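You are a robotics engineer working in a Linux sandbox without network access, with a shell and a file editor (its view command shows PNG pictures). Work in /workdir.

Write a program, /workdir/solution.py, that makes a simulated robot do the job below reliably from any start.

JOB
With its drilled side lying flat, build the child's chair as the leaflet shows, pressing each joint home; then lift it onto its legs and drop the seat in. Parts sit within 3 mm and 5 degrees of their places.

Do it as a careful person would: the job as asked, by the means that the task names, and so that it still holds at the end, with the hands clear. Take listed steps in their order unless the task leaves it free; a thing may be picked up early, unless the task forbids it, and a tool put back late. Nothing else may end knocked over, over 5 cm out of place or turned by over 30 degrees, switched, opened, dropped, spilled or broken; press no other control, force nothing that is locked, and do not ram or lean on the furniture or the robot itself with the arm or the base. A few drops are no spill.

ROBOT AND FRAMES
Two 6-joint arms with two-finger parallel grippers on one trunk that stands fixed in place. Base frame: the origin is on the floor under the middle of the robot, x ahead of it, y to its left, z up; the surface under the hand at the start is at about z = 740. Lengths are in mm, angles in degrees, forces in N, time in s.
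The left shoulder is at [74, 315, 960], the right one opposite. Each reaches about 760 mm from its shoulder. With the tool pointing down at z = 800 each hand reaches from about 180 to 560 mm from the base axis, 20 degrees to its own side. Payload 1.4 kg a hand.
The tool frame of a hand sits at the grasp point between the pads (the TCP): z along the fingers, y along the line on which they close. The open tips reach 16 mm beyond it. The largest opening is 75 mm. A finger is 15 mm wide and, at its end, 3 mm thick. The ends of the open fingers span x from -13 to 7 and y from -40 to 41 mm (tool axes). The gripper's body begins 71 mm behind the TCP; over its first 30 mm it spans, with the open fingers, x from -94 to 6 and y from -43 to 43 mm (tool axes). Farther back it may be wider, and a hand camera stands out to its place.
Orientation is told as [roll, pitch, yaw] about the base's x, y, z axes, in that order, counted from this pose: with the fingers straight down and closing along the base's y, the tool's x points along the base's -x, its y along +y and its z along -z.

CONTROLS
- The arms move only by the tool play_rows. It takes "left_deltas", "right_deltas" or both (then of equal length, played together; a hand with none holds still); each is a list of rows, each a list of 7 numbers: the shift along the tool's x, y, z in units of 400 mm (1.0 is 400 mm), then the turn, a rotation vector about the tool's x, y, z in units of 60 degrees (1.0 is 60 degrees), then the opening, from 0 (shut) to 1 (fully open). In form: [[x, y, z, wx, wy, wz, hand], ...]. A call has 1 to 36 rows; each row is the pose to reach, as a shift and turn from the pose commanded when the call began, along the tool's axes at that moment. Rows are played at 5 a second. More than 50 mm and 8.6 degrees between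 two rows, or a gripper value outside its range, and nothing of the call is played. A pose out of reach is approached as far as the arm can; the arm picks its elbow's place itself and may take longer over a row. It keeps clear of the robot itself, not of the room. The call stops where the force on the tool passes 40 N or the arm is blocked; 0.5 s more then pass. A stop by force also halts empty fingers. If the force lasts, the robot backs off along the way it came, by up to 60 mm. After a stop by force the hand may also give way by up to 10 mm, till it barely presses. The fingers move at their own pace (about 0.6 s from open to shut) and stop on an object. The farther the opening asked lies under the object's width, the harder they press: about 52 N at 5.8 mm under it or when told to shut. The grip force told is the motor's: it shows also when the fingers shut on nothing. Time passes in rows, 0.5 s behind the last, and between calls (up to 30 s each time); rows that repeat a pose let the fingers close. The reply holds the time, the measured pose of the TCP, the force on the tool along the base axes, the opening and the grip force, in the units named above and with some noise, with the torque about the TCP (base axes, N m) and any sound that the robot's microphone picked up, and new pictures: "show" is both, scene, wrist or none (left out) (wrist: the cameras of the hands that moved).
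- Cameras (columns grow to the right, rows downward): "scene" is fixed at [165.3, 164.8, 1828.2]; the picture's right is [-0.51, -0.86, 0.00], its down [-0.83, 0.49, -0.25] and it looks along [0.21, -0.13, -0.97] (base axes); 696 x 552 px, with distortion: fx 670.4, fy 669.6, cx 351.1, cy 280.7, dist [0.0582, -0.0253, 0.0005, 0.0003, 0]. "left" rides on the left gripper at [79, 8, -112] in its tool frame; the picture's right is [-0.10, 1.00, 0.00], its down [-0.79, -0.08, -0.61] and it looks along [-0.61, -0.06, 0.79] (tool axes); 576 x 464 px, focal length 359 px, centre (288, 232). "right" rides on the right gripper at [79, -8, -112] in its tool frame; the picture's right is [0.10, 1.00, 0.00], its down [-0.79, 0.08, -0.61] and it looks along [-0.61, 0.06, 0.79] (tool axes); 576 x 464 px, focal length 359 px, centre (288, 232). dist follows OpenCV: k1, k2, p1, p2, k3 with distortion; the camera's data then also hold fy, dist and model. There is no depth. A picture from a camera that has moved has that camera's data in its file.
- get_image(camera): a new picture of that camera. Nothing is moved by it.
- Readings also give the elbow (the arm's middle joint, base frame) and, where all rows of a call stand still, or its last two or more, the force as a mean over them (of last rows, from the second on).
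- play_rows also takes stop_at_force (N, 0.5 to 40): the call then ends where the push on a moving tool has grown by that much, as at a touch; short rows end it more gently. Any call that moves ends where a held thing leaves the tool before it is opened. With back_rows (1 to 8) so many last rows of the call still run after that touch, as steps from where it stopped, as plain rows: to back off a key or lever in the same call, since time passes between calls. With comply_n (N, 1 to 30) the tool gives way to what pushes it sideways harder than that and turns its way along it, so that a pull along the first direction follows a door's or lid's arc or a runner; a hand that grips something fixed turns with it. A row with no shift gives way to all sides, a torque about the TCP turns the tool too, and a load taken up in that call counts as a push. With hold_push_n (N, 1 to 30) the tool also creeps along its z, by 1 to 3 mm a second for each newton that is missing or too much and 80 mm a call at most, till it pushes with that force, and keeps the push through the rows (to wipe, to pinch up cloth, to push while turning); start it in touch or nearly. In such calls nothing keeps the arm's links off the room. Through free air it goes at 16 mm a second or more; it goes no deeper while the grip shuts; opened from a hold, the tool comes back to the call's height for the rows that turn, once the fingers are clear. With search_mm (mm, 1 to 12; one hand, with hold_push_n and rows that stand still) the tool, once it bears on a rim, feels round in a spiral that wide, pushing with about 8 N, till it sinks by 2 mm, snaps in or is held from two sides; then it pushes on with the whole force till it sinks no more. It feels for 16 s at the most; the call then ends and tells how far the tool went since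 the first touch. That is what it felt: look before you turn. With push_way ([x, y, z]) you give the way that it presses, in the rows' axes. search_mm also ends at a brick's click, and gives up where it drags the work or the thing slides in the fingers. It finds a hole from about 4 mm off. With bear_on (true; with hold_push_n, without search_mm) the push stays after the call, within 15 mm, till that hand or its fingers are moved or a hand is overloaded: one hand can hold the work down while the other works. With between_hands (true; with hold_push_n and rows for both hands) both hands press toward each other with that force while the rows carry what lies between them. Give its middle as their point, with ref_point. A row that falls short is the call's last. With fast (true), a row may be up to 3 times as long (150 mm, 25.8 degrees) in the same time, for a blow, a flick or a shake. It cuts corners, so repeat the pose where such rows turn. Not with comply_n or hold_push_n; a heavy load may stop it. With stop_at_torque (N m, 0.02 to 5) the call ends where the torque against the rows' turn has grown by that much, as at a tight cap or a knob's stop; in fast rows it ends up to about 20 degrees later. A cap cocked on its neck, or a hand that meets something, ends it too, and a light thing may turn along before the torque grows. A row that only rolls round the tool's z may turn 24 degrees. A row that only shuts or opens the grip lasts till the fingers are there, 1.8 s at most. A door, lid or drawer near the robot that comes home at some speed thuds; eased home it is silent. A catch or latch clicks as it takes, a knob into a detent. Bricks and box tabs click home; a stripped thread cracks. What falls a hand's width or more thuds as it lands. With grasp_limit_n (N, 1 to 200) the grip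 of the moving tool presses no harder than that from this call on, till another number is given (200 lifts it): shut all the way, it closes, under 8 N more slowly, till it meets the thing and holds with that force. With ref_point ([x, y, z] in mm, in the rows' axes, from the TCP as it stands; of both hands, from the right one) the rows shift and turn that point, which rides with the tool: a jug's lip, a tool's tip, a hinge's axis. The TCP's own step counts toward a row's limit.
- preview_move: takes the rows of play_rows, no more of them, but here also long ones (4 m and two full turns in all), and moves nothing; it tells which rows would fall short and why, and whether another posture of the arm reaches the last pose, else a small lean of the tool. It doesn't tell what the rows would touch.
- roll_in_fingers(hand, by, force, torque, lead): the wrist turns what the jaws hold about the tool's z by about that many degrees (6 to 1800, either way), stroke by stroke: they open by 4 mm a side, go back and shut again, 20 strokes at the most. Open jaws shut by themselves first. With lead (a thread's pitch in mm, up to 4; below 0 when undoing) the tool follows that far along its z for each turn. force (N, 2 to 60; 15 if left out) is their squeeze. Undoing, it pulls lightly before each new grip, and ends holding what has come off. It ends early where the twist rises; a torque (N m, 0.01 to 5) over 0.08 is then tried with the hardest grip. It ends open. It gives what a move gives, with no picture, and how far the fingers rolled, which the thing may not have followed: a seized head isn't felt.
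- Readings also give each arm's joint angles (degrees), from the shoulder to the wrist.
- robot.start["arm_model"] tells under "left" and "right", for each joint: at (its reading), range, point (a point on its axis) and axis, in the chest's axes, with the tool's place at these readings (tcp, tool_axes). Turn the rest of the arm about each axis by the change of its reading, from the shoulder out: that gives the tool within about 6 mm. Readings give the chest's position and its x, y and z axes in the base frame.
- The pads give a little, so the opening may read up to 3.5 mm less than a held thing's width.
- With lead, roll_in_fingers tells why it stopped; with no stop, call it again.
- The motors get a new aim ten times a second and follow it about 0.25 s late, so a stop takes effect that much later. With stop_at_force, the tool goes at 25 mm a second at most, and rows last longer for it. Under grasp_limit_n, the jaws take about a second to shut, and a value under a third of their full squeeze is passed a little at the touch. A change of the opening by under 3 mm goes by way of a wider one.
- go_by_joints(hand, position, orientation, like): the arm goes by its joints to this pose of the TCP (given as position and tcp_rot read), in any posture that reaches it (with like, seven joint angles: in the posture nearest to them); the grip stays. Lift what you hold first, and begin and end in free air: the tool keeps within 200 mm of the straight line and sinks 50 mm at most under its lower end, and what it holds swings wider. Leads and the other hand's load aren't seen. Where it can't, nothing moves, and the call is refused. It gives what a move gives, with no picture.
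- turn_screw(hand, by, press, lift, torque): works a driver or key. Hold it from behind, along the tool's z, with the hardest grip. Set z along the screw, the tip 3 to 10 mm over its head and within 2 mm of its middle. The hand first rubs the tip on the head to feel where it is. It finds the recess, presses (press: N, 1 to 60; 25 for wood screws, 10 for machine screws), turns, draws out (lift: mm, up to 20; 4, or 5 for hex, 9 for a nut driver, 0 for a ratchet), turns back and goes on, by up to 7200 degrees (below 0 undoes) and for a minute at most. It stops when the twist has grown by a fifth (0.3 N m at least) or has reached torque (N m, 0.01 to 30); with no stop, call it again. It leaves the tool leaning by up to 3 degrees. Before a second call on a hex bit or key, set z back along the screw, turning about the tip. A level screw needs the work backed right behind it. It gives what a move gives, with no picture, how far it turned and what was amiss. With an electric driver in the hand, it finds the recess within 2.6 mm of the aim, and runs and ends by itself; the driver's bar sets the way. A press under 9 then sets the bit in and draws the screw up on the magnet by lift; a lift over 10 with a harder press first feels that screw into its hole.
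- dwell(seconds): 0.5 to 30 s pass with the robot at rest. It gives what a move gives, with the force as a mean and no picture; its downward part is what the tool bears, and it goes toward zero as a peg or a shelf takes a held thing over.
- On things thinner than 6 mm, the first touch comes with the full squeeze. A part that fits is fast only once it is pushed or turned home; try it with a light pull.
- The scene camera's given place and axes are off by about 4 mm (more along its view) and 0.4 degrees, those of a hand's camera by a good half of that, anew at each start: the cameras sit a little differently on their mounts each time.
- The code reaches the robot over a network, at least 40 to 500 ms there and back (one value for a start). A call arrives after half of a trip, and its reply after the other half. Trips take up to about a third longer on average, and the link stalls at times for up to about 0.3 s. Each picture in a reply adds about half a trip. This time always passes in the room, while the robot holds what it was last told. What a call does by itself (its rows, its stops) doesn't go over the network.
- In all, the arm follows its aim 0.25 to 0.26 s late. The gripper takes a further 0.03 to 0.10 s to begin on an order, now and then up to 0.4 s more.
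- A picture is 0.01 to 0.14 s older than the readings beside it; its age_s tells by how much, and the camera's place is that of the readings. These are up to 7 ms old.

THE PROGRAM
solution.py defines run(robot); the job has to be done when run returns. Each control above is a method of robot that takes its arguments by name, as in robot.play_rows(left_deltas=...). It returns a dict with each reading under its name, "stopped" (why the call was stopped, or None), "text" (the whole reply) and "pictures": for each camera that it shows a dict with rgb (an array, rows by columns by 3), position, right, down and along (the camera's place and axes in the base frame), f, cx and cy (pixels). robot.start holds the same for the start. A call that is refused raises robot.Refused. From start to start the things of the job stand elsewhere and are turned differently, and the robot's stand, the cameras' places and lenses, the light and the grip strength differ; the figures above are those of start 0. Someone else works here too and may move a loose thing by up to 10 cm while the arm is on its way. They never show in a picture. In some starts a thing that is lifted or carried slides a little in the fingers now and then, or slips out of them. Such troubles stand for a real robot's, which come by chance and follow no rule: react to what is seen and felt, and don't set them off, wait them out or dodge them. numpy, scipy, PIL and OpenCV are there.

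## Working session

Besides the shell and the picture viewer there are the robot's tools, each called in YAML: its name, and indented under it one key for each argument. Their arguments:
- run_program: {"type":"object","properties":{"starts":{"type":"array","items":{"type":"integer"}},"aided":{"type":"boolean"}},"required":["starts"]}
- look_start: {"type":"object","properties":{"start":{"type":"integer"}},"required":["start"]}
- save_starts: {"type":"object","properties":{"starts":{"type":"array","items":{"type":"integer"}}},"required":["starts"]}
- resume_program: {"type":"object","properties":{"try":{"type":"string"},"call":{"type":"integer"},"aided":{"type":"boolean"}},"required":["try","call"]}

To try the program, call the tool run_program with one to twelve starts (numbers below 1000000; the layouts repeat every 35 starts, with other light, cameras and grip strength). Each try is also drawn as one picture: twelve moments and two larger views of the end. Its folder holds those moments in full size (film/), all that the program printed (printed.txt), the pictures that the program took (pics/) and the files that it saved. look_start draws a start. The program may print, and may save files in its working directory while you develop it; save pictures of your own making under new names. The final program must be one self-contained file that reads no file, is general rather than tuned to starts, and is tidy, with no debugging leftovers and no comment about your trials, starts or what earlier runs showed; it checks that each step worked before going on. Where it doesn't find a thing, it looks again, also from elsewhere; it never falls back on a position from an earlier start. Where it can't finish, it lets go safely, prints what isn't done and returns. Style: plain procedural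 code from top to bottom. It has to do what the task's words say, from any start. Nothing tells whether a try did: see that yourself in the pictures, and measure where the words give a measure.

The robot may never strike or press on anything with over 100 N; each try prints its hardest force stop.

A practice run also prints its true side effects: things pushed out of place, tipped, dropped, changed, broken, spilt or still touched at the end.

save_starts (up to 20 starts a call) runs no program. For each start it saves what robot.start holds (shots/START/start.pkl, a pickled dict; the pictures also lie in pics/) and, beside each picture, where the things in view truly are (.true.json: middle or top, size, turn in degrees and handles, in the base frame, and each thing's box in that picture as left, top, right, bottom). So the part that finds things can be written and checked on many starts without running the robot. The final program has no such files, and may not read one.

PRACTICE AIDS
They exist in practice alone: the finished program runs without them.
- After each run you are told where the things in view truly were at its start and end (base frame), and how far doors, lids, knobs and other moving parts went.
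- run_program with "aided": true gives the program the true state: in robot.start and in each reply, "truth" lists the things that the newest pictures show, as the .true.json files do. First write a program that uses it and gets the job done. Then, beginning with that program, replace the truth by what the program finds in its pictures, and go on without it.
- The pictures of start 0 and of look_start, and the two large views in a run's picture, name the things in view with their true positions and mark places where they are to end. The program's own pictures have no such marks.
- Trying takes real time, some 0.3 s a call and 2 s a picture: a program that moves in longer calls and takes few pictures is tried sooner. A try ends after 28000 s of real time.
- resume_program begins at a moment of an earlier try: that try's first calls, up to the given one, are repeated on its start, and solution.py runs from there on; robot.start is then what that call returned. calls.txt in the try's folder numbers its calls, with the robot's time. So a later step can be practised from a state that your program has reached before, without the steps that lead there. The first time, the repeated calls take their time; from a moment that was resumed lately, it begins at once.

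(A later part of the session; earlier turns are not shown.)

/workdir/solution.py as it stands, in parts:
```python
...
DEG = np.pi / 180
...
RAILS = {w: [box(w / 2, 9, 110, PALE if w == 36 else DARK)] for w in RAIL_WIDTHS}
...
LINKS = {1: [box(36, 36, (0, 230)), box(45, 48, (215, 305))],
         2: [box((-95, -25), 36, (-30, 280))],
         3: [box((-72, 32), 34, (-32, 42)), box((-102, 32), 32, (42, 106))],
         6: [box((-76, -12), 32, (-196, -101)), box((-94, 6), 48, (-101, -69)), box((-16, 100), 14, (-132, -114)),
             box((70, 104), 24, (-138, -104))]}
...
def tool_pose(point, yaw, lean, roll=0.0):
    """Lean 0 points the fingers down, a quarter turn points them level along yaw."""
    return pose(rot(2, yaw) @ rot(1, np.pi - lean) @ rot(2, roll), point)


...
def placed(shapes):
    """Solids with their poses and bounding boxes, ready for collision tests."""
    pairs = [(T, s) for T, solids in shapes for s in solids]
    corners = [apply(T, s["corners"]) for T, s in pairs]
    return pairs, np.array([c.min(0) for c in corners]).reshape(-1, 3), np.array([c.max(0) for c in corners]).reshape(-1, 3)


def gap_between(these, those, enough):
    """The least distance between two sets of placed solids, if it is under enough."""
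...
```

View /workdir/v/m1.png

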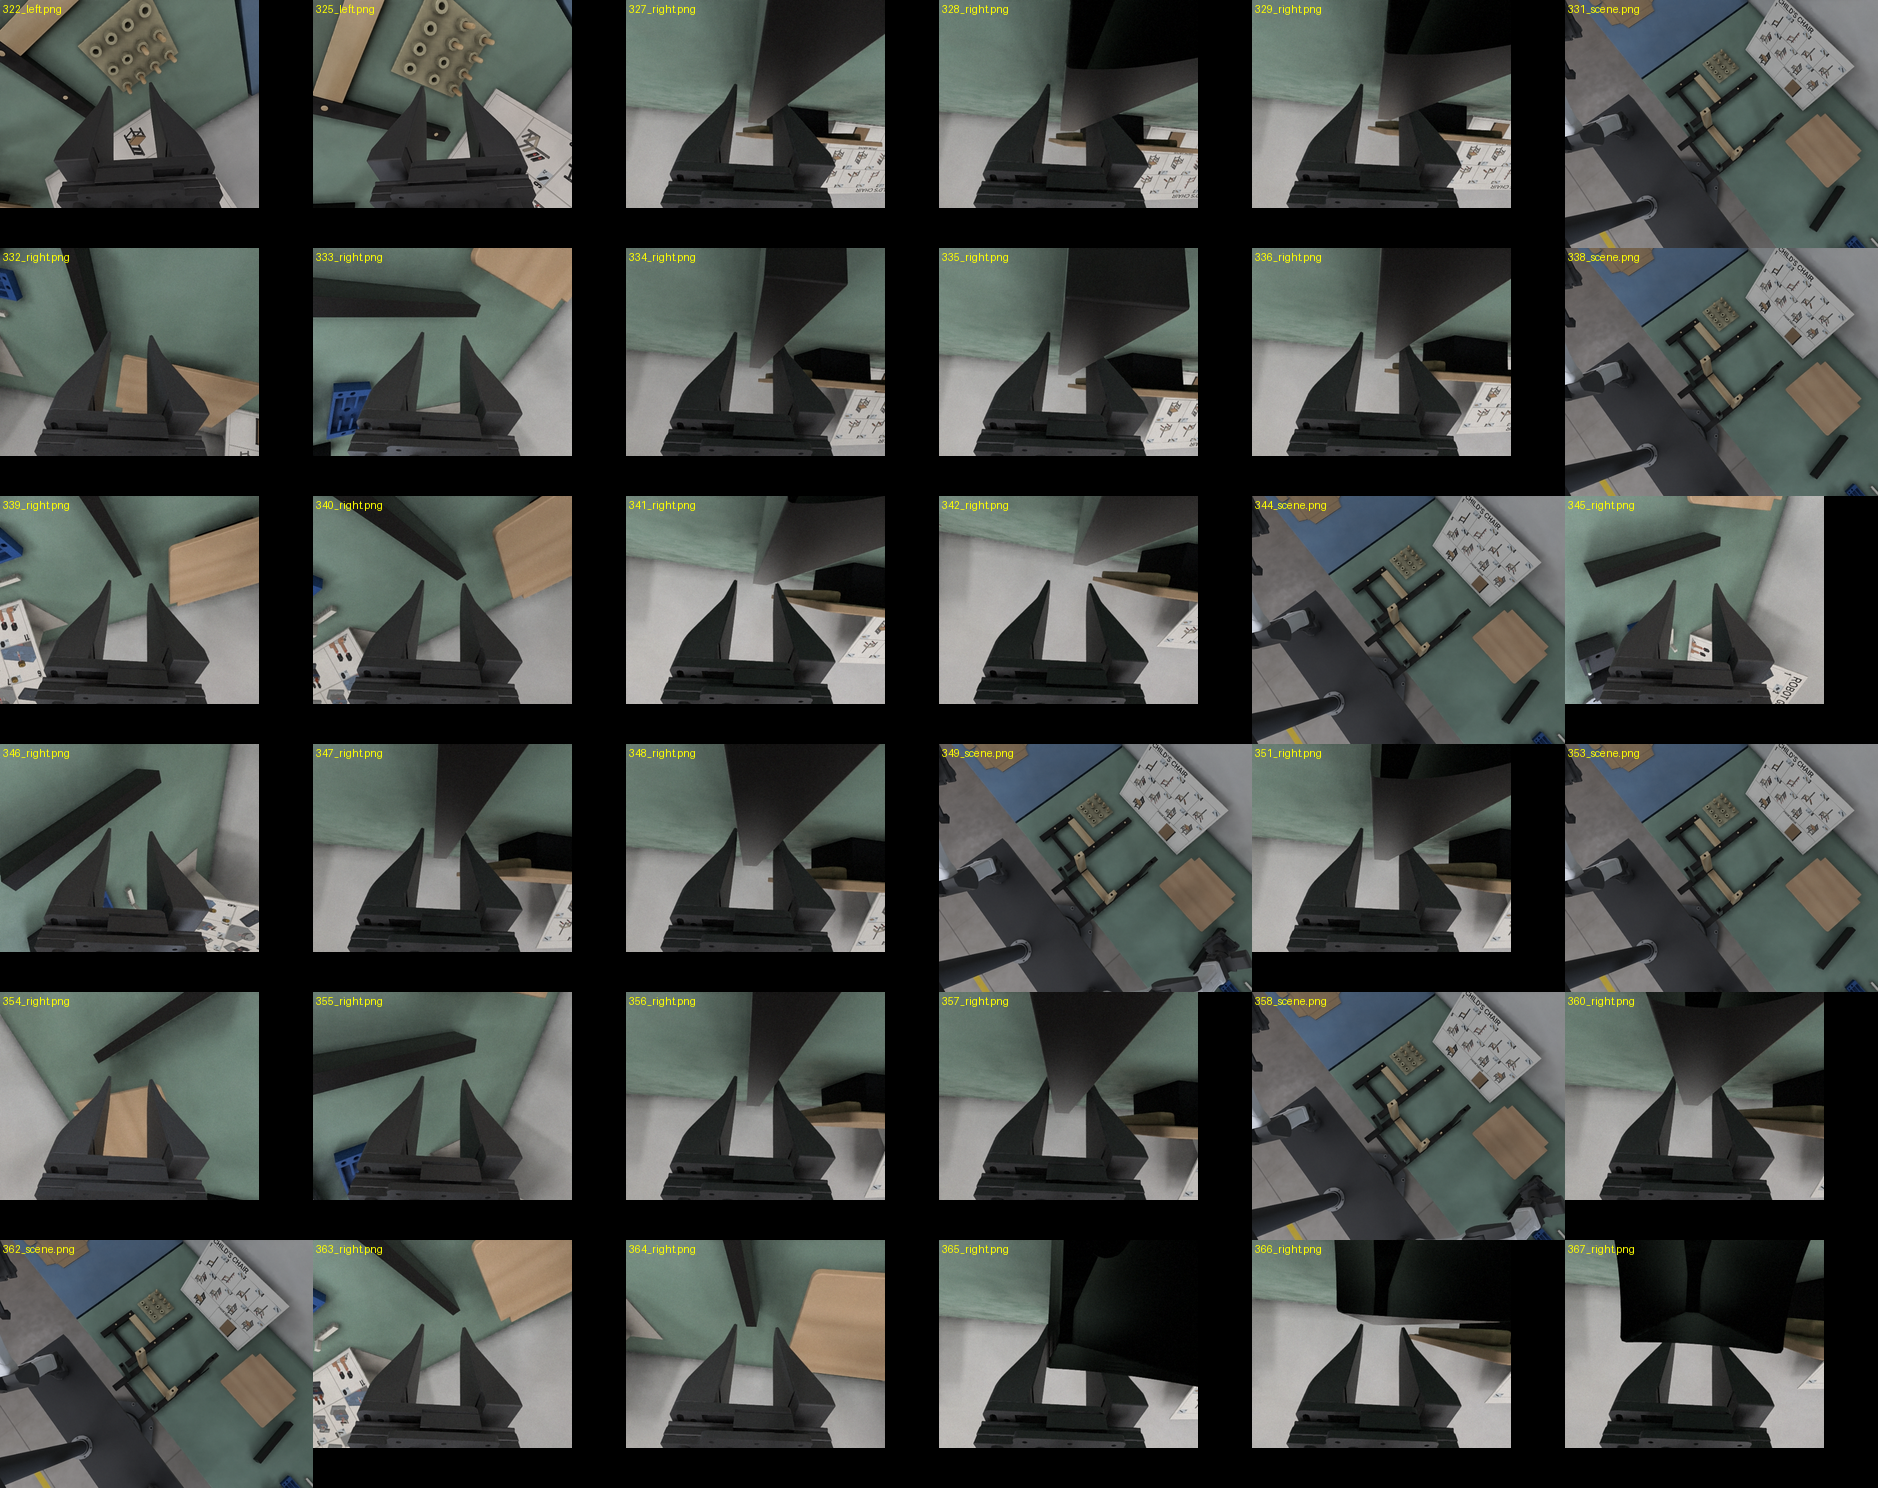

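View /workdir/v/m2.png

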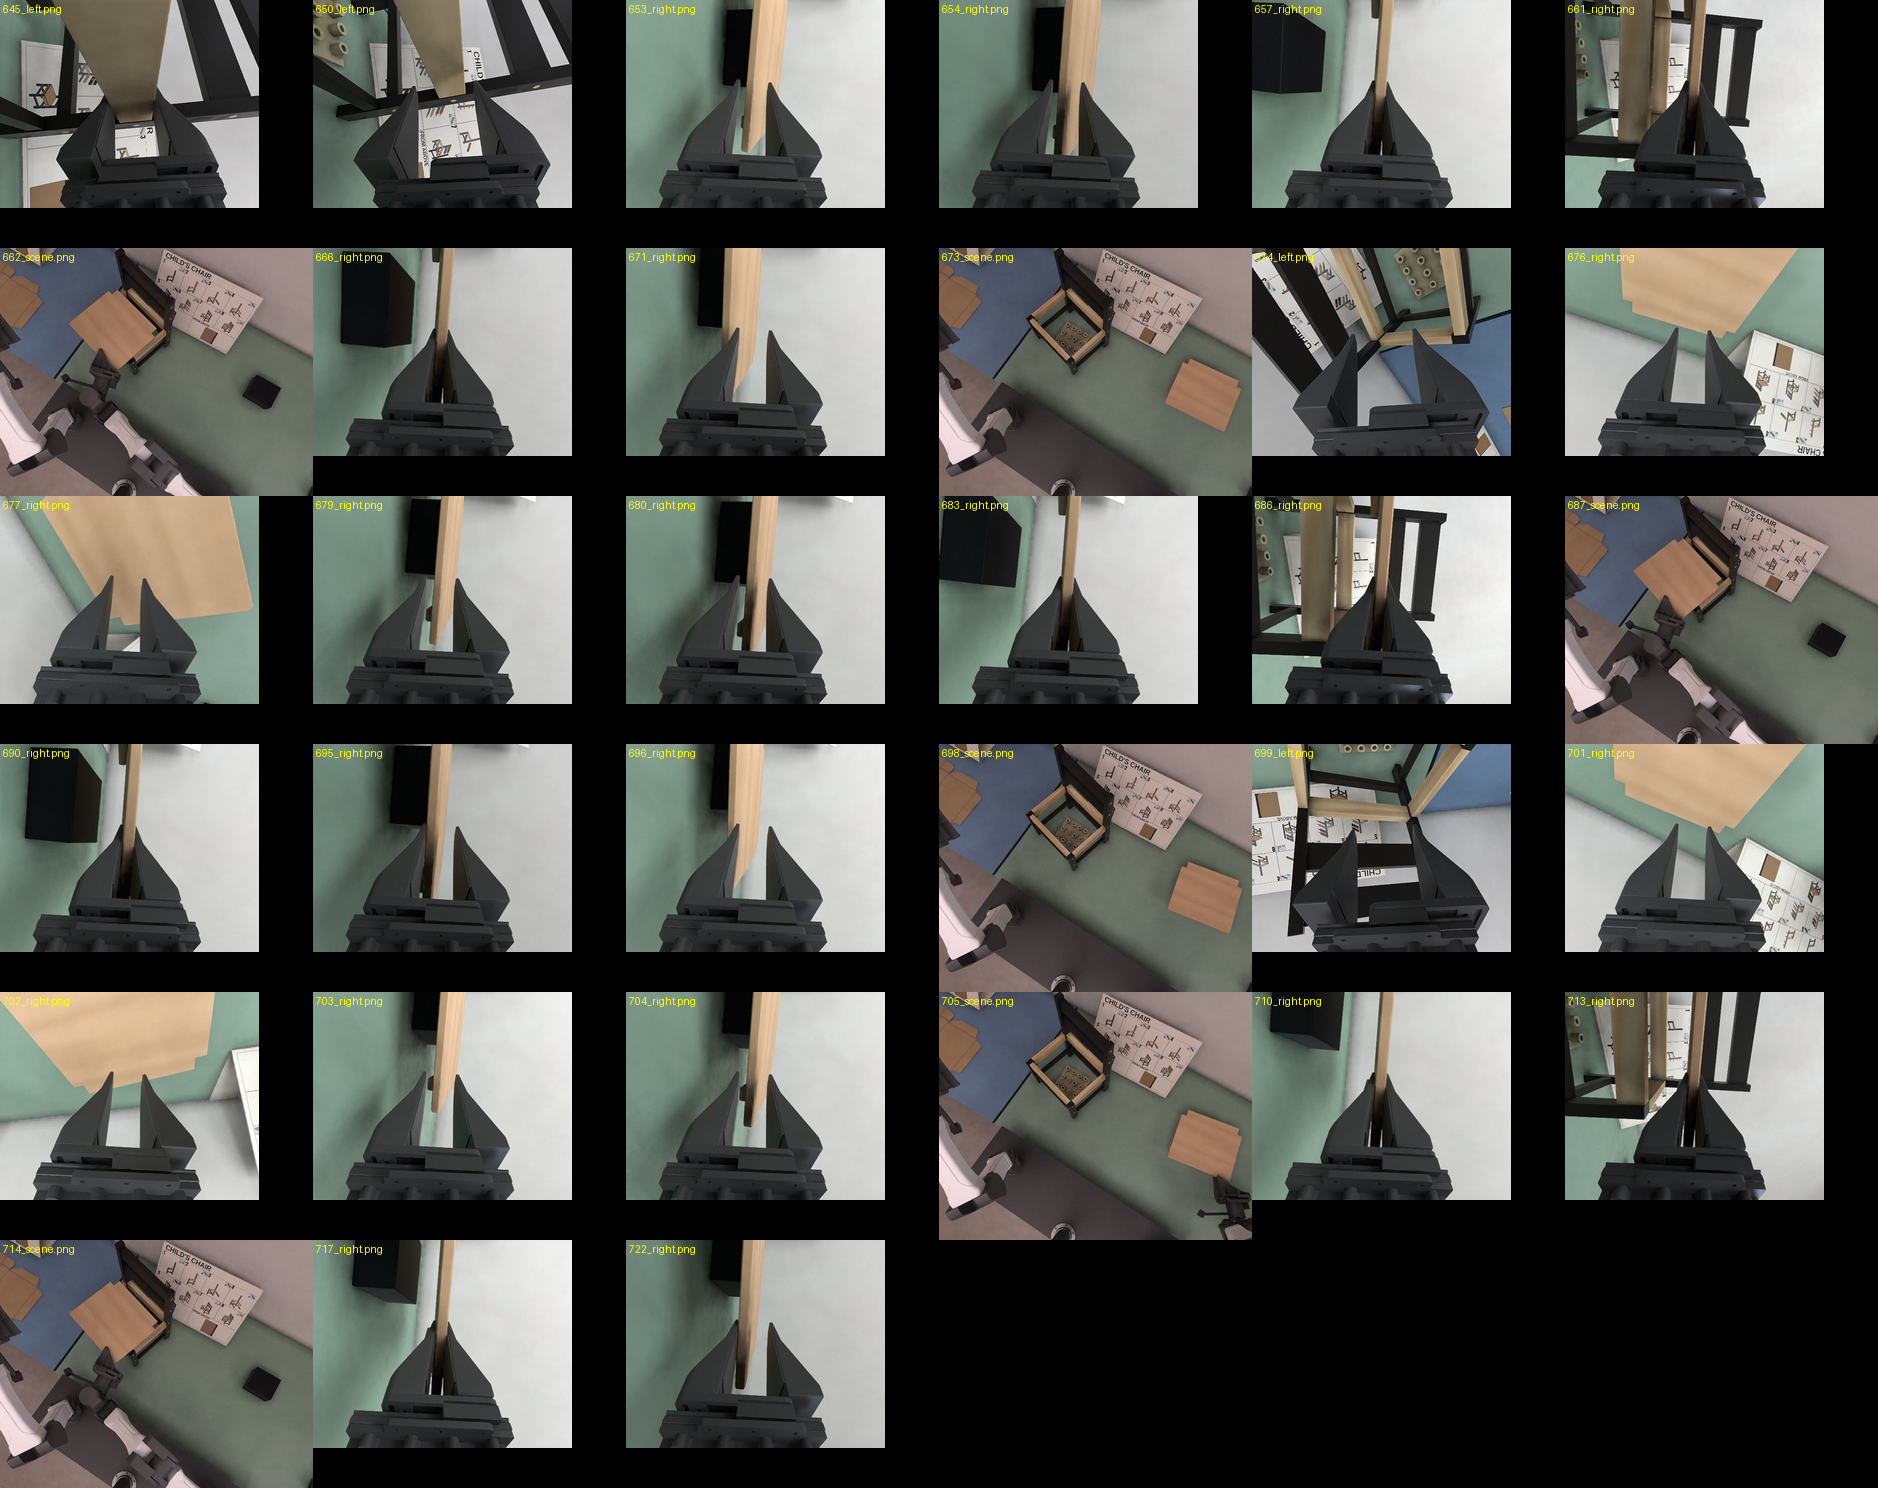

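View /workdir/v/m3.png

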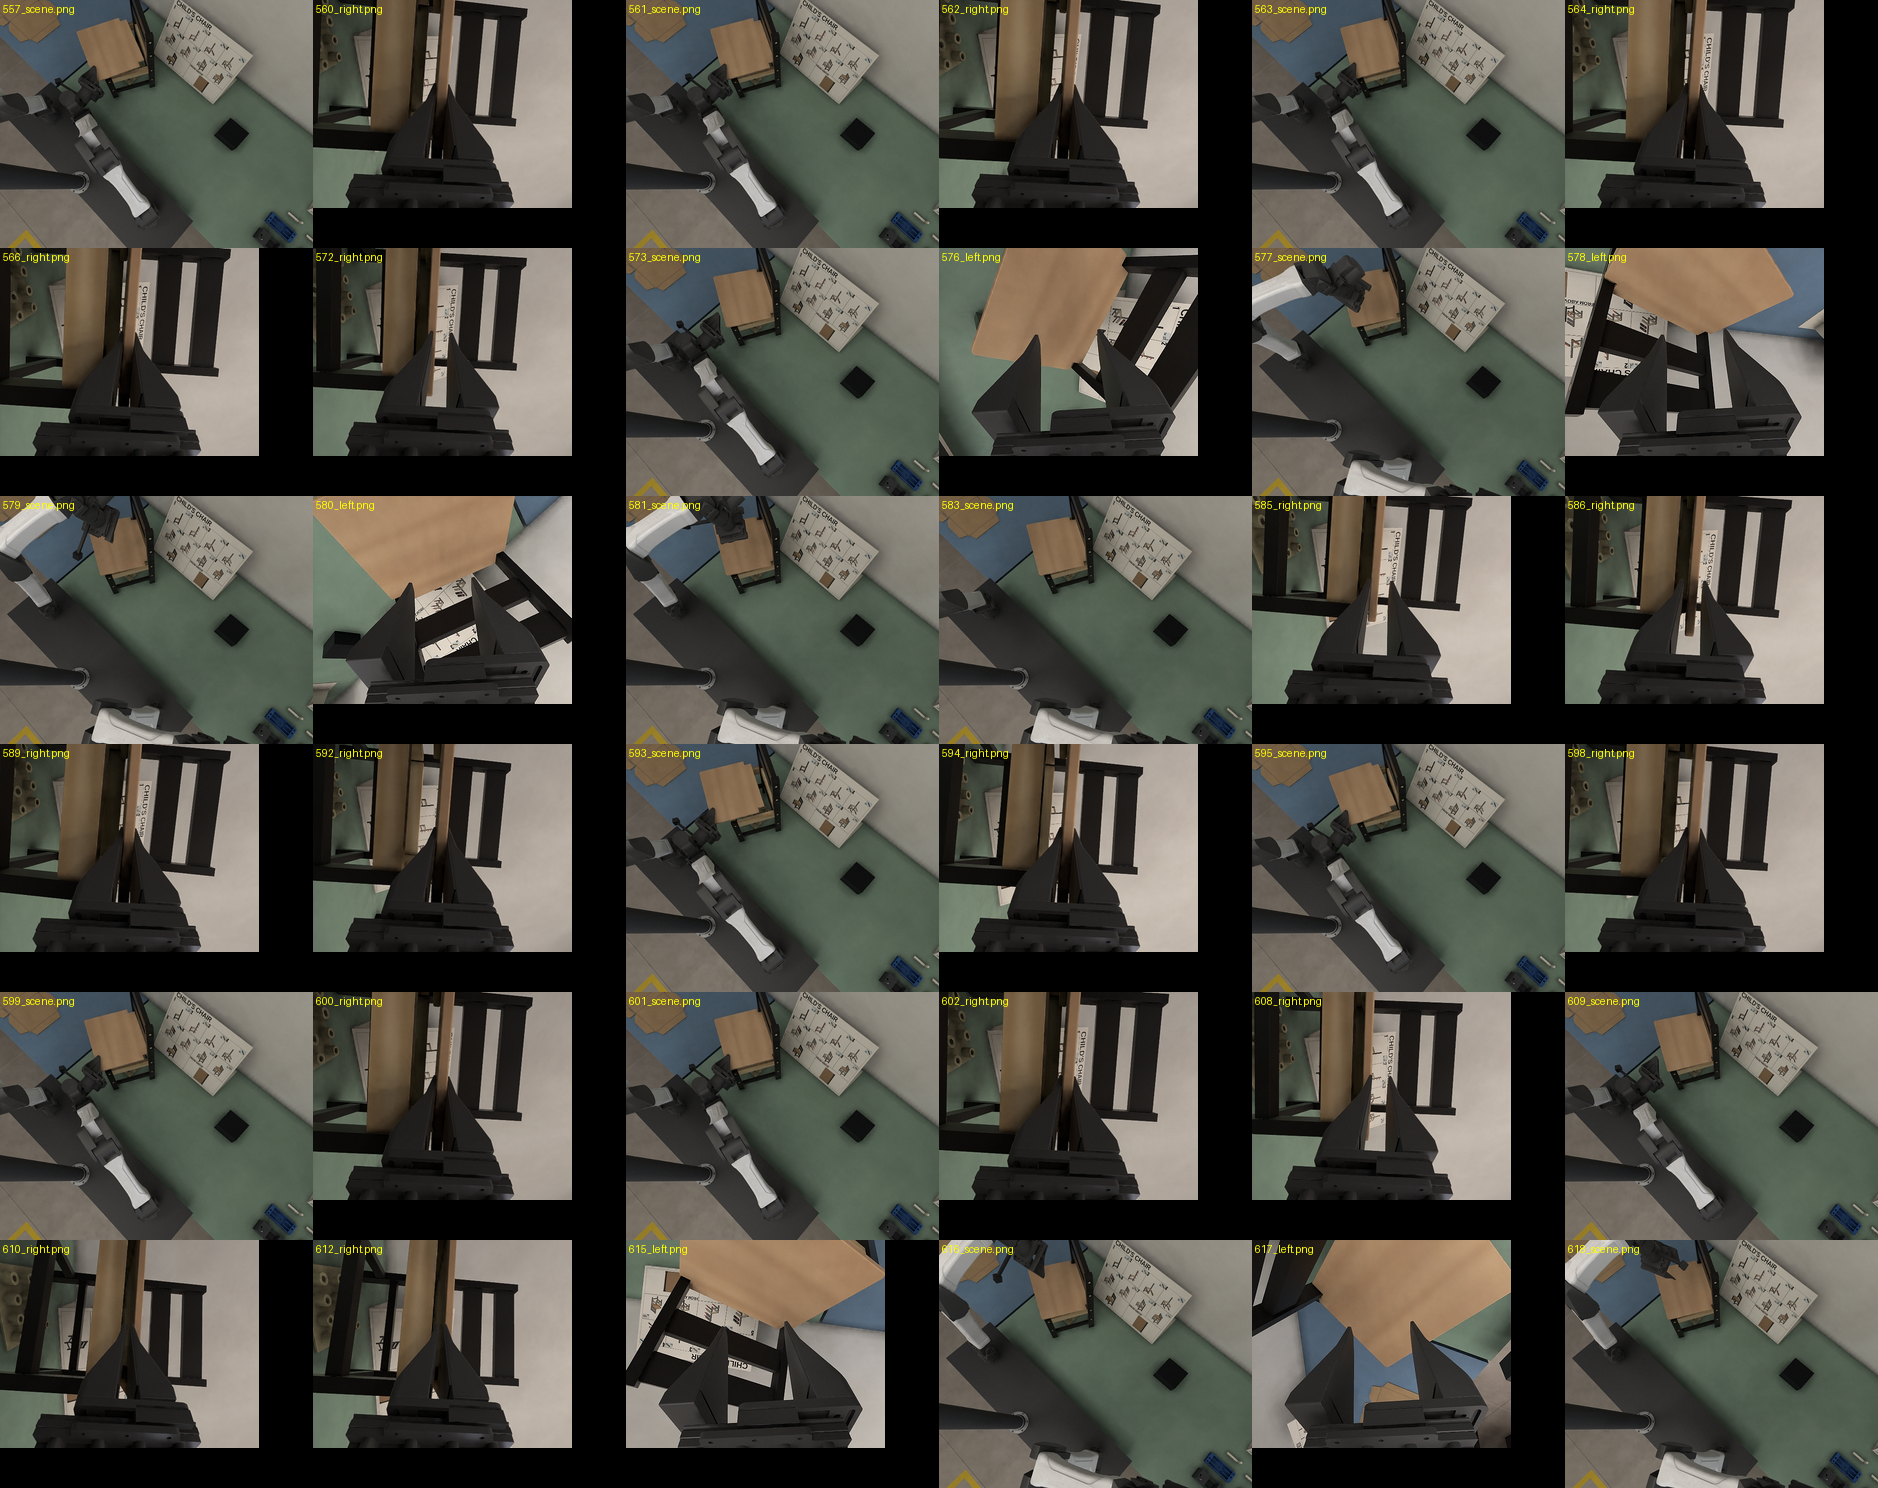

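```bash
cd /workdir; cat dev/mk.sh dev/off.py; grep -n "def \|checkpoint" dev/trace.py | head -40; sed -n '/def checkpoint/,/^def [a-z_]*(/p' dev/trace.py; sed -n '/def resume/,/^def [a-z_]*(/p' dev/trace.py; sed -n '/^def run/,$p' dev/trace.py;  cat dev/r2.py; grep -n "#DEV" src/i_run.py; ls runs/037_start3510 | grep -v "^v[0-9]" | tr '\n' ' '; grep -h "plan rail\|SETBACK" runs/037_start3510/notes.txt | cut -c1-260; grep -n "c5[345][0-9]\]" runs/037_start3510/notes.txt | cut -c1-230 | tail -32
```

```text
#!/bin/bash
# usage: mk.sh experiment.py
cd /workdir; (echo 'import os; os.environ["OMP_NUM_THREADS"]=os.environ["OPENBLAS_NUM_THREADS"]="1"'; cat src/[a-y]_*.py dev/trace.py dev/$1; cat <<'F'

def run(robot):
    import traceback
    t0=_time.time()
    try: main(Logged(robot))
    except Exception: note(traceback.format_exc()); print(traceback.format_exc()[-500:])
    finally:
        import resource; note('wall',_time.time()-t0,'cpu',_time.process_time(),'rss',resource.getrusage(resource.RUSAGE_SELF).ru_maxrss//1024); checkpoint('end'); _pk.dump((robot.start,DEV['log']),open('log.pkl','wb'))
F
) > solution.py; python3 -m py_compile solution.py
import os; os.environ["OMP_NUM_THREADS"]=os.environ["OPENBLAS_NUM_THREADS"]="1"
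import glob,pickle,sys,time
exec(''.join(open(f).read() for f in sorted(glob.glob('/workdir/src/[a-y]_*.py')))+open('/workdir/dev/trace.py').read())
def fresh():
    THINGS.clear(); ARMS.clear(); LENSES.clear(); BELIEF.update(mean=np.zeros(0),cov=np.zeros((0,0)))
4:def note(*a):
7:def trace_view(view,shares):
19:def dump_state():
21:def _named(): return dict(FRAME=FRAME,DOWEL=DOWEL,TRAY=TRAY,SEAT=SEAT,TRUNK=TRUNK,SEAT_STAND=SEAT_STAND,**{f'R{w}':v for w,v in RAILS.items()})
22:def solid_key(s):
26:def load_state(b):
30:def checkpoint(tag=''):
33:    def __init__(s,r): s.r=r; s.start=r.start; s.Refused=r.Refused
34:    def __getattr__(s,k):
35:        def f(**kw):
42:def truth(name):
49:def resume(robot,path):
def checkpoint(tag=''):
    note('CHECKPOINT',tag); open(f"state{len(DEV['log']):04d}.pkl",'wb').write(dump_state())
class Logged:
    def __init__(s,r): s.r=r; s.start=r.start; s.Refused=r.Refused
    def __getattr__(s,k):
        def f(**kw):
            r=getattr(s.r,k)(**kw); DEV['t']=r.get('time',DEV['t']); DEV['log'].append((k,kw,{a:b for a,b in r.items() if a!='pictures'}))
            if r.get('truth'): DEV['truth']=r['truth']
            ex=[l for l in r['text'].split('\n') if not l.startswith(('time','left_','right_','chest','left joints','right joints','stops so far'))]
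            if ex and k!='get_image': note('   >>',' | '.join(ex))
            return r
        return f
def truth(name):
def resume(robot,path):
    load_state(open('/workdir/runs/'+path,'rb').read()); take_readings(robot.start)
from vis0 import *
import pickle,json
S=[pickle.load(open(f'../shots/{s}/start.pkl','rb')) for s in range(35)]
off=[]
for s in range(35):
    t=[t for t in json.load(open(f'../shots/{s}/pics/000_scene.true.json'))['things'] if 'drop' in t['name']][0]; off.append((t['centre'][0]-575,t['centre'][1]+280,0))
def rect(P,rel,ss=range(35)):
    out=[]
    for s in ss:
        c=S[s]['pictures']['scene']; v=make_view(c); X=apply(inv(scene_pose(c)),P+np.array(off[s])*rel); u=project(v,X)
        im=sample(v['rgb'],u)/np.exp(v['mat'][0])*110; im[(u<0).any(-1)|(u>(695,551)).any(-1)|(abs(X[...,:2]).max(-1)>X[...,2])]=np.nan; out.append(im)
    return np.nan_to_num(np.nanmedian(out,0)).clip(0,255).astype('u1')
def grid(x0,x1,y0,y1,z,rel,st=2):
    X,Y=np.meshgrid(np.arange(x1,x0,-st),np.arange(y1,y0,-st),indexing='ij'); im=rect(np.stack([X,Y,z(X)+X*0],-1),rel).copy()
    for x in range(x0,x1,100): cv2.putText(im,str(x),(0,int((x1-x)/st)-2),0,.4,(255,255,0)); im[int((x1-x)/st)-1,::6]=255
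    for y in range(y0,y1,100): cv2.putText(im,str(y),(int((y1-y)/st),12),0,.4,(255,255,0)); im[::6,int((y1-y)/st)-1]=255
    return im
a=np.vstack([np.hstack([grid(-200,300,-600,600,lambda X:z,0) for z in zs]) for zs in [(840,870,900)]])
b=np.hstack([grid(100,900,-1100,700,lambda X:740,1)]+[grid(300,1100,-200,700,lambda X:740+(X-645).clip(0)*k,1) for k in (1,1.7)])
cv2.imwrite('../v/m.png',np.vstack([a,b])[...,::-1])
57:    note('STEP', step.__name__, arguments)  #DEV
64:                note('REVIEW', [n for n in THINGS if THINGS[n]["suspect"]])  #DEV
67:            checkpoint(step.__name__)  #DEV
71:            note('SETBACK', step.__name__, arguments, trouble); checkpoint('setback')  #DEV
calls.txt film film.png log.pkl notes.txt pics printed.txt solution.py state0020.pkl state0033.pkl state0050.pkl state0064.pkl state0079.pkl state0095.pkl state0108.pkl state0140.pkl state0169.pkl state0186.pkl state0215.pkl state0226.pkl state0261.pkl state0271.pkl state0307.pkl state0339.pkl state0371.pkl state0386.pkl state0403.pkl state0419.pkl state0433.pkl state0438.pkl state0453.pkl state0460.pkl state0492.pkl state0504.pkl state0517.pkl state0530.pkl state0537.pkl state0555.pkl state0572.pkl state0585.pkl state0600.pkl state0601.pkl survey.pkl [381s c108] plan rail 0 right 1.71 17 [ 0.82  0.   -0.57] [-2.  0.  0.] [ 61.  44.  96.  43.  53. -87.] [  5.  24. 141. -16.   7.  15.]
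[442s c127] plan rail 0 left 0.4 17 [ 0.5   0.   -0.87] [  0.   0. 102.] [-45.  26.  76.  50.  -9. -18.] [-48.  31.  68.  61. -23. -49.]
[485s c140] plan rail 1 right 1.87 17 [ 0.71  0.   -0.71] [-2.  0.  0.] [-12.  24. 124.  32. -46.  96.] [-10.  27. 145. -34.  -7.  -4.]
[541s c156] plan rail 1 right 0.56 17 [ 0.5   0.   -0.87] [  0.   0. 102.] [  7.  10.  97.  63. -29. -62.] [ 15.   0. 109.  44.   6.  15.]
[587s c169] plan rail 2 right 1.97 17 [ 0.71  0.   -0.71] [-11.   0.  30.] [  71.   11.  133.   20.   40. -113.] [-31.  27. 144. -29. -22. -21.]
[648s c186] plan rail 3 right 1.71 17 [ 0.71  0.   -0.71] [-11.   0.  60.] [ 54. -10. 145.  42.  43. -95.] [-19.  25. 150. -36. -11.  -8.]
[713s c202] plan rail 3 right 0.31 17 [ 0.34  0.   -0.94] [  0.   0. 102.] [ 20.  -7. 113.  64.  14.  51.] [ 19. -10. 116.  58.   5.  20.]
[754s c215] plan rail 5 right 0.44 17 [1. 0. 0.] [0. 0. 0.] [-14.  56.  73.  54.  -1.  68.] [-31.  62.  60.  60.  -1. -31.]
[802s c226] SETBACK fit_rail (5,) rail 5 is not where it was
[821s c231] plan rail 5 right 2.08 17 [ 0.97  0.   -0.26] [0. 0. 0.] [ -3.  40. 111. -36. -48. -14.] [  2.  50.  89.  41.  14. -97.]
[878s c249] plan rail 5 right 0.77 17 [ 0.64  0.   -0.77] [  0.   0. 102.] [  3.  42.  55.  53. -26. -31.] [10. 35. 68. 40.  5. 10.]
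[921s c261] plan rail 4 right 0.41 17 [1. 0. 0.] [0. 0. 0.] [-21.  54.  77.  52.  -1.  77.] [-28.  46.  91.  45.  -1. -29.]
[963s c271] SETBACK fit_rail (4,) rail 4 is not where it was
[982s c276] plan rail 4 right 1.6 17 [ 0.97  0.   -0.26] [0. 0. 0.] [ -8.  31. 122. -26. -64. -30.] [ -4.  53.  83.  47.  14. -86.]
[1037s c294] plan rail 4 right 0.99 17 [ 0.5   0.   -0.87] [  0.   0. 102.] [  5.  31.  68.  64. -25. -48.] [11. 24. 81. 48.  4. 12.]
[1956s c555] SETBACK drop_seat_in () the seat does not lie in its place
947:[1894s c536] look [-0.49  1.42 -0.83  0.69  0.99 -0.83 -0.33  1.21 -0.46] [0.5  0.36 0.32] |seat T[439, 198, 949] y-96 t0 d[11.5 -0.3 11.2] |lower T[458, 314, 940] y-6 t90 d[12.   0.7  0.3]
948:[1899s c537] ease right [-1.09  0.56  2.86] [ 0.06  0.01  0.13 -1.08 -0.08 -0.18] bias [ 0.08 -0.    0.17 -0.04 -0.3  -0.01] F [-0.1  1.8 -1.4]
949:[1899s c537]   view 287 right 7 seat:0.64 tray:0.69
950:[1899s c537] seat down 13.82 [ 3.01  4.73 -1.71  0.45  3.77 -1.72 12.5   3.94 -0.74] |seat T[440, 198, 936] y-95 t3 d[11.9  0.  11.5]
951:[1899s c537] CHECKPOINT seat down
952:[1903s c538] ease right [-1.6   1.03  0.05] [ 0.12  0.04  0.05 -0.2  -0.12 -0.32] bias [-0.01 -0.12  0.02  0.    0.05  0.08] F [-0.4  1.3 -2. ]
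953:[1905s c539] ease right [-1.35  0.84  0.26] [ 0.06 -0.15  0.04  0.28 -0.19  0.14] bias [-0.04 -0.04 -0.   -0.14  0.15  0.01] F [-1.2 -1.5  1. ]
954:[1905s c539] seat tipped [-1.56  4.8  -1.74 -1.6   3.74 -1.75 15.37  3.51 -0.82] |seat T[440, 198, 937] y-95 t5 d[12.3  0.1 10.8]
955:[1911s c541] ease right [0.93 0.08 5.52] [-0.13 -0.27 -0.17 -0.5   0.15  0.36] bias [-0.04 -0.04 -0.   -0.14  0.15  0.01] F [-2.3 -3.4  0.8]
956:[1911s c541] seat eased [ 8.34  1.28  0.45  3.46  2.1   0.39 15.47  1.45 -0.08] |seat T[441, 198, 935] y-95 t4 d[13.3 -1.5 15.9]
957:[1915s c544]   view 288 left 7 
958:[1915s c544]   view 289 right 8 seat:0.08 tray:0.65
959:[1915s c544] seat left [-6.06  3.33  2.42 -0.52  0.71 -1.  ] |seat T[440, 197, 935] y-95 t4 d[10.2  3.7  6.8] |lower T[459, 314, 940] y-6 t90 d[11.2  0.9  0.3]
960:[1923s c546]   view 290 right 8 tray:0.62
961:[1928s c547] ease right [-0.56  0.2   0.33] [-0.11 -0.04  0.19 -0.29 -0.34  0.02] bias [ 0.05 -0.1   0.05 -0.1  -0.01 -0.08] F [-0.3  1.8 -0.6]
962:[1929s c548]   view 291 right 9 tray:0.63
963:[1942s c550]   view 292 left 6 lower:0.62
964:[1942s c551]   view 293 scene 6 rail 4:0.13
965:[1942s c551] seat pushed 0.99 [-3.77  0.63  7.12  0.08  3.86  0.25] |seat T[440, 197, 935] y-95 t4 d[12.2  0.6 11.6] |lower T[459, 314, 940] y-6 t90 d[11.2  0.7  0.3]
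966:[1948s c552]   view 294 left 4 
967:[1948s c553]   view 295 scene 6 rail 4:0.13
968:[1948s c553] seat pushed 0.96 [-2.95  1.16  6.68  0.03  4.09  0.4 ] |seat T[440, 197, 935] y-95 t4 d[13.1  1.  11.2] |lower T[459, 314, 940] y-6 t90 d[11.2  0.7  0.3]
969:[1956s c554]   view 296 left 4 
970:[1956s c555]   view 297 scene 6 rail 4:0.13
971:[1956s c555] seat pushed 1.0 [-4.    0.56  6.85  0.24  3.77  0.12] |seat T[440, 197, 935] y-95 t4 d[12.   0.5 11.3] |lower T[459, 314, 940] y-6 t90 d[11.3  0.7  0.3]
972:[1956s c555] SETBACK drop_seat_in () the seat does not lie in its place
973:[1956s c555] CHECKPOINT setback
974:[1956s c555] REVIEW []
975:[1964s c557]   view 298 scene 6 rail 4:0.13
976:[1964s c557] plan seat right 2.52 9 [0.95 0.32 0.  ] [-103.   -35.    -4.5] [ 76.  48.  94. -42.  62. -77.] [ 76.  50.  95. -51.  62. -85.] [ 79.  49.  96. -51.  65. -85.]
977:[1975s c559]   view 299 right 8 rail 1:0.33
978:[1975s c559] doubt right [0.31 0.65 0.44]
```

```bash
cd /workdir; cat > /tmp/g1.py <<'EOF'
import sys; sys.path.insert(0,'/workdir')
from solution import *
for w in (48,36,18):
    half=np.array([w/2,9,110]); load=placed([(np.eye(4),RAILS[w])])
    print('w',w)
    for roll in (0,np.pi):
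      for lean in range(35,116,10):
        row=[]
        for z in (-60,-30,0,30,60,90):
            G=tool_pose((min(0,half[0]-20),0,z),0,lean*DEG,roll)
            row.append(f"{gap_between(placed([(G,LINKS[6][2:])]),load,99):3.0f}/{gap_between(placed([(G,LINKS[6][:2])]),load,99):3.0f}")
        print(' roll',int(roll),'lean',lean,*row)
EOF
python3 /tmp/g1.py
```

```text
w 48
 roll 0 lean 35  22/-18  21/-19  21/ -3  28/-10  45/ 14  62/ 33
 roll 0 lean 45  34/ -6  32/ -6  34/-16  40/ -5  45/ 17  60/ 29
 roll 0 lean 55  44/-14  45/-15  43/-14  48/  3  60/ 21  60/ 36
 roll 0 lean 65  55/ -1  56/ -1  55/  1  58/ 13  71/ 26  73/ 39
 roll 0 lean 75  68/ 16  67/ 15  68/ 17  70/ 25  78/ 33  82/ 39
 roll 0 lean 85  82/ 34  81/ 34  82/ 36  83/ 37  79/ 39  80/ 40
 roll 0 lean 95  71/ 41  71/ 41  71/ 41  68/ 41  65/ 41  66/ 41
 roll 0 lean 105  57/ 35  50/ 34  50/ 34  45/ 34  41/ 34  42/ 35
 roll 0 lean 115  54/ 29  38/ 28  28/ 27  23/ 29  21/ 28  21/ 28
 roll 3 lean 35  -6/  9  -5/  8   9/ 10  27/  8  43/ 11  64/ 39
 roll 3 lean 45  -6/ 15  -2/ 16   9/ 16  29/ 15  44/ 17  59/ 33
 roll 3 lean 55   2/ 23   4/ 22  17/ 22  36/ 23  47/ 21  60/ 29
 roll 3 lean 65  21/ 28  23/ 29  28/ 27  38/ 28  54/ 29  63/ 36
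 roll 3 lean 75  41/ 34  45/ 34  50/ 34  50/ 34  57/ 35  71/ 41
 roll 3 lean 85  65/ 41  68/ 41  71/ 41  71/ 41  71/ 41  72/ 43
 roll 3 lean 95  79/ 39  83/ 37  82/ 36  81/ 34  82/ 34  82/ 34
 roll 3 lean 105  78/ 33  70/ 25  68/ 17  67/ 15  68/ 16  68/ 15
 roll 3 lean 115  71/ 26  58/ 13  55/  1  56/ -1  55/ -1  55/ -1
w 36
 roll 0 lean 35  28/-14  28/-13  26/-15  36/ -6  47/ 19  64/ 33
 roll 0 lean 45  39/-14  38/-15  39/-16  46/  1  53/ 22  63/ 37
 roll 0 lean 55  51/ -9  50/ -9  50/ -7  55/ 10  68/ 27  68/ 39
 roll 0 lean 65  63/  6  61/  7  62/  7  66/ 21  78/ 33  81/ 39
 roll 0 lean 75  74/ 22  75/ 23  74/ 25  78/ 29  86/ 39  90/ 40
 roll 0 lean 85  89/ 41  89/ 41  89/ 43  91/ 45  94/ 45  87/ 47
 roll 0 lean 95  79/ 49  79/ 48  78/ 48  76/ 49  73/ 48  73/ 48
 roll 0 lean 105  63/ 41  58/ 41  58/ 41  52/ 40  56/ 41  56/ 41
 roll 0 lean 115  57/ 33  43/ 35  34/ 34  30/ 33  26/ 35  27/ 34
 roll 3 lean 35  -5/ 15  -8/ 14  12/ 15  29/ 15  46/ 19  64/ 39
 roll 3 lean 45  -6/ 20  -6/ 22  13/ 22  33/ 21  48/ 22  64/ 33
 roll 3 lean 55   9/ 28  10/ 27  21/ 28  37/ 28  53/ 27  66/ 37
 roll 3 lean 65  26/ 35  30/ 33  34/ 34  43/ 35  57/ 33  69/ 44
 roll 3 lean 75  56/ 41  52/ 40  58/ 41  58/ 41  63/ 41  75/ 48
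 roll 3 lean 85  73/ 48  76/ 49  78/ 48  79/ 48  79/ 49  80/ 51
 roll 3 lean 95  94/ 45  91/ 45  89/ 43  89/ 41  89/ 41  89/ 42
 roll 3 lean 105  86/ 39  78/ 29  74/ 25  75/ 23  74/ 22  73/ 22
 roll 3 lean 115  78/ 33  66/ 21  62/  7  61/  7  63/  6  61/  6
w 18
 roll 0 lean 35  40/ -2  40/ -2  41/-15  50/  5  54/ 29  71/ 41
 roll 0 lean 45  52/-11  50/ -9  52/ -7  59/ 14  71/ 35  72/ 41
 roll 0 lean 55  62/  5  63/  5  64/  7  70/ 25  86/ 39  86/ 43
 roll 0 lean 65  76/ 19  74/ 20  75/ 24  82/ 34  95/ 39  99/ 47
 roll 0 lean 75  99/ 38  99/ 36  99/ 42  99/ 44  99/ 48  99/ 55
 roll 0 lean 85  99/ 58  99/ 59  99/ 61  99/ 63  99/ 63  99/ 64
 roll 0 lean 95  97/ 67  97/ 65  96/ 65  94/ 65  91/ 65  89/ 65
 roll 0 lean 105  77/ 58  76/ 56  76/ 55  70/ 56  72/ 55  71/ 55
 roll 0 lean 115  64/ 50  55/ 49  52/ 48  47/ 47  49/ 48  49/ 47
 roll 3 lean 35  -5/ 27 -10/ 29  15/ 27  36/ 27  54/ 29  72/ 40
 roll 3 lean 45   2/ 33   6/ 35  21/ 34  42/ 33  58/ 35  73/ 47
 roll 3 lean 55  20/ 40  25/ 42  31/ 40  43/ 41  64/ 42  77/ 55
 roll 3 lean 65  49/ 48  47/ 47  52/ 48  55/ 49  64/ 50  82/ 62
 roll 3 lean 75  72/ 55  70/ 56  76/ 55  76/ 56  77/ 58  83/ 66
 roll 3 lean 85  91/ 65  94/ 65  96/ 65  97/ 65  97/ 67  97/ 69
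 roll 3 lean 95  99/ 63  99/ 63  99/ 61  99/ 59  99/ 58  99/ 58
 roll 3 lean 105  99/ 48  99/ 44  99/ 42  99/ 36  99/ 38  99/ 37
 roll 3 lean 115  95/ 39  82/ 34  75/ 24  74/ 20  76/ 19  75/ 20
```

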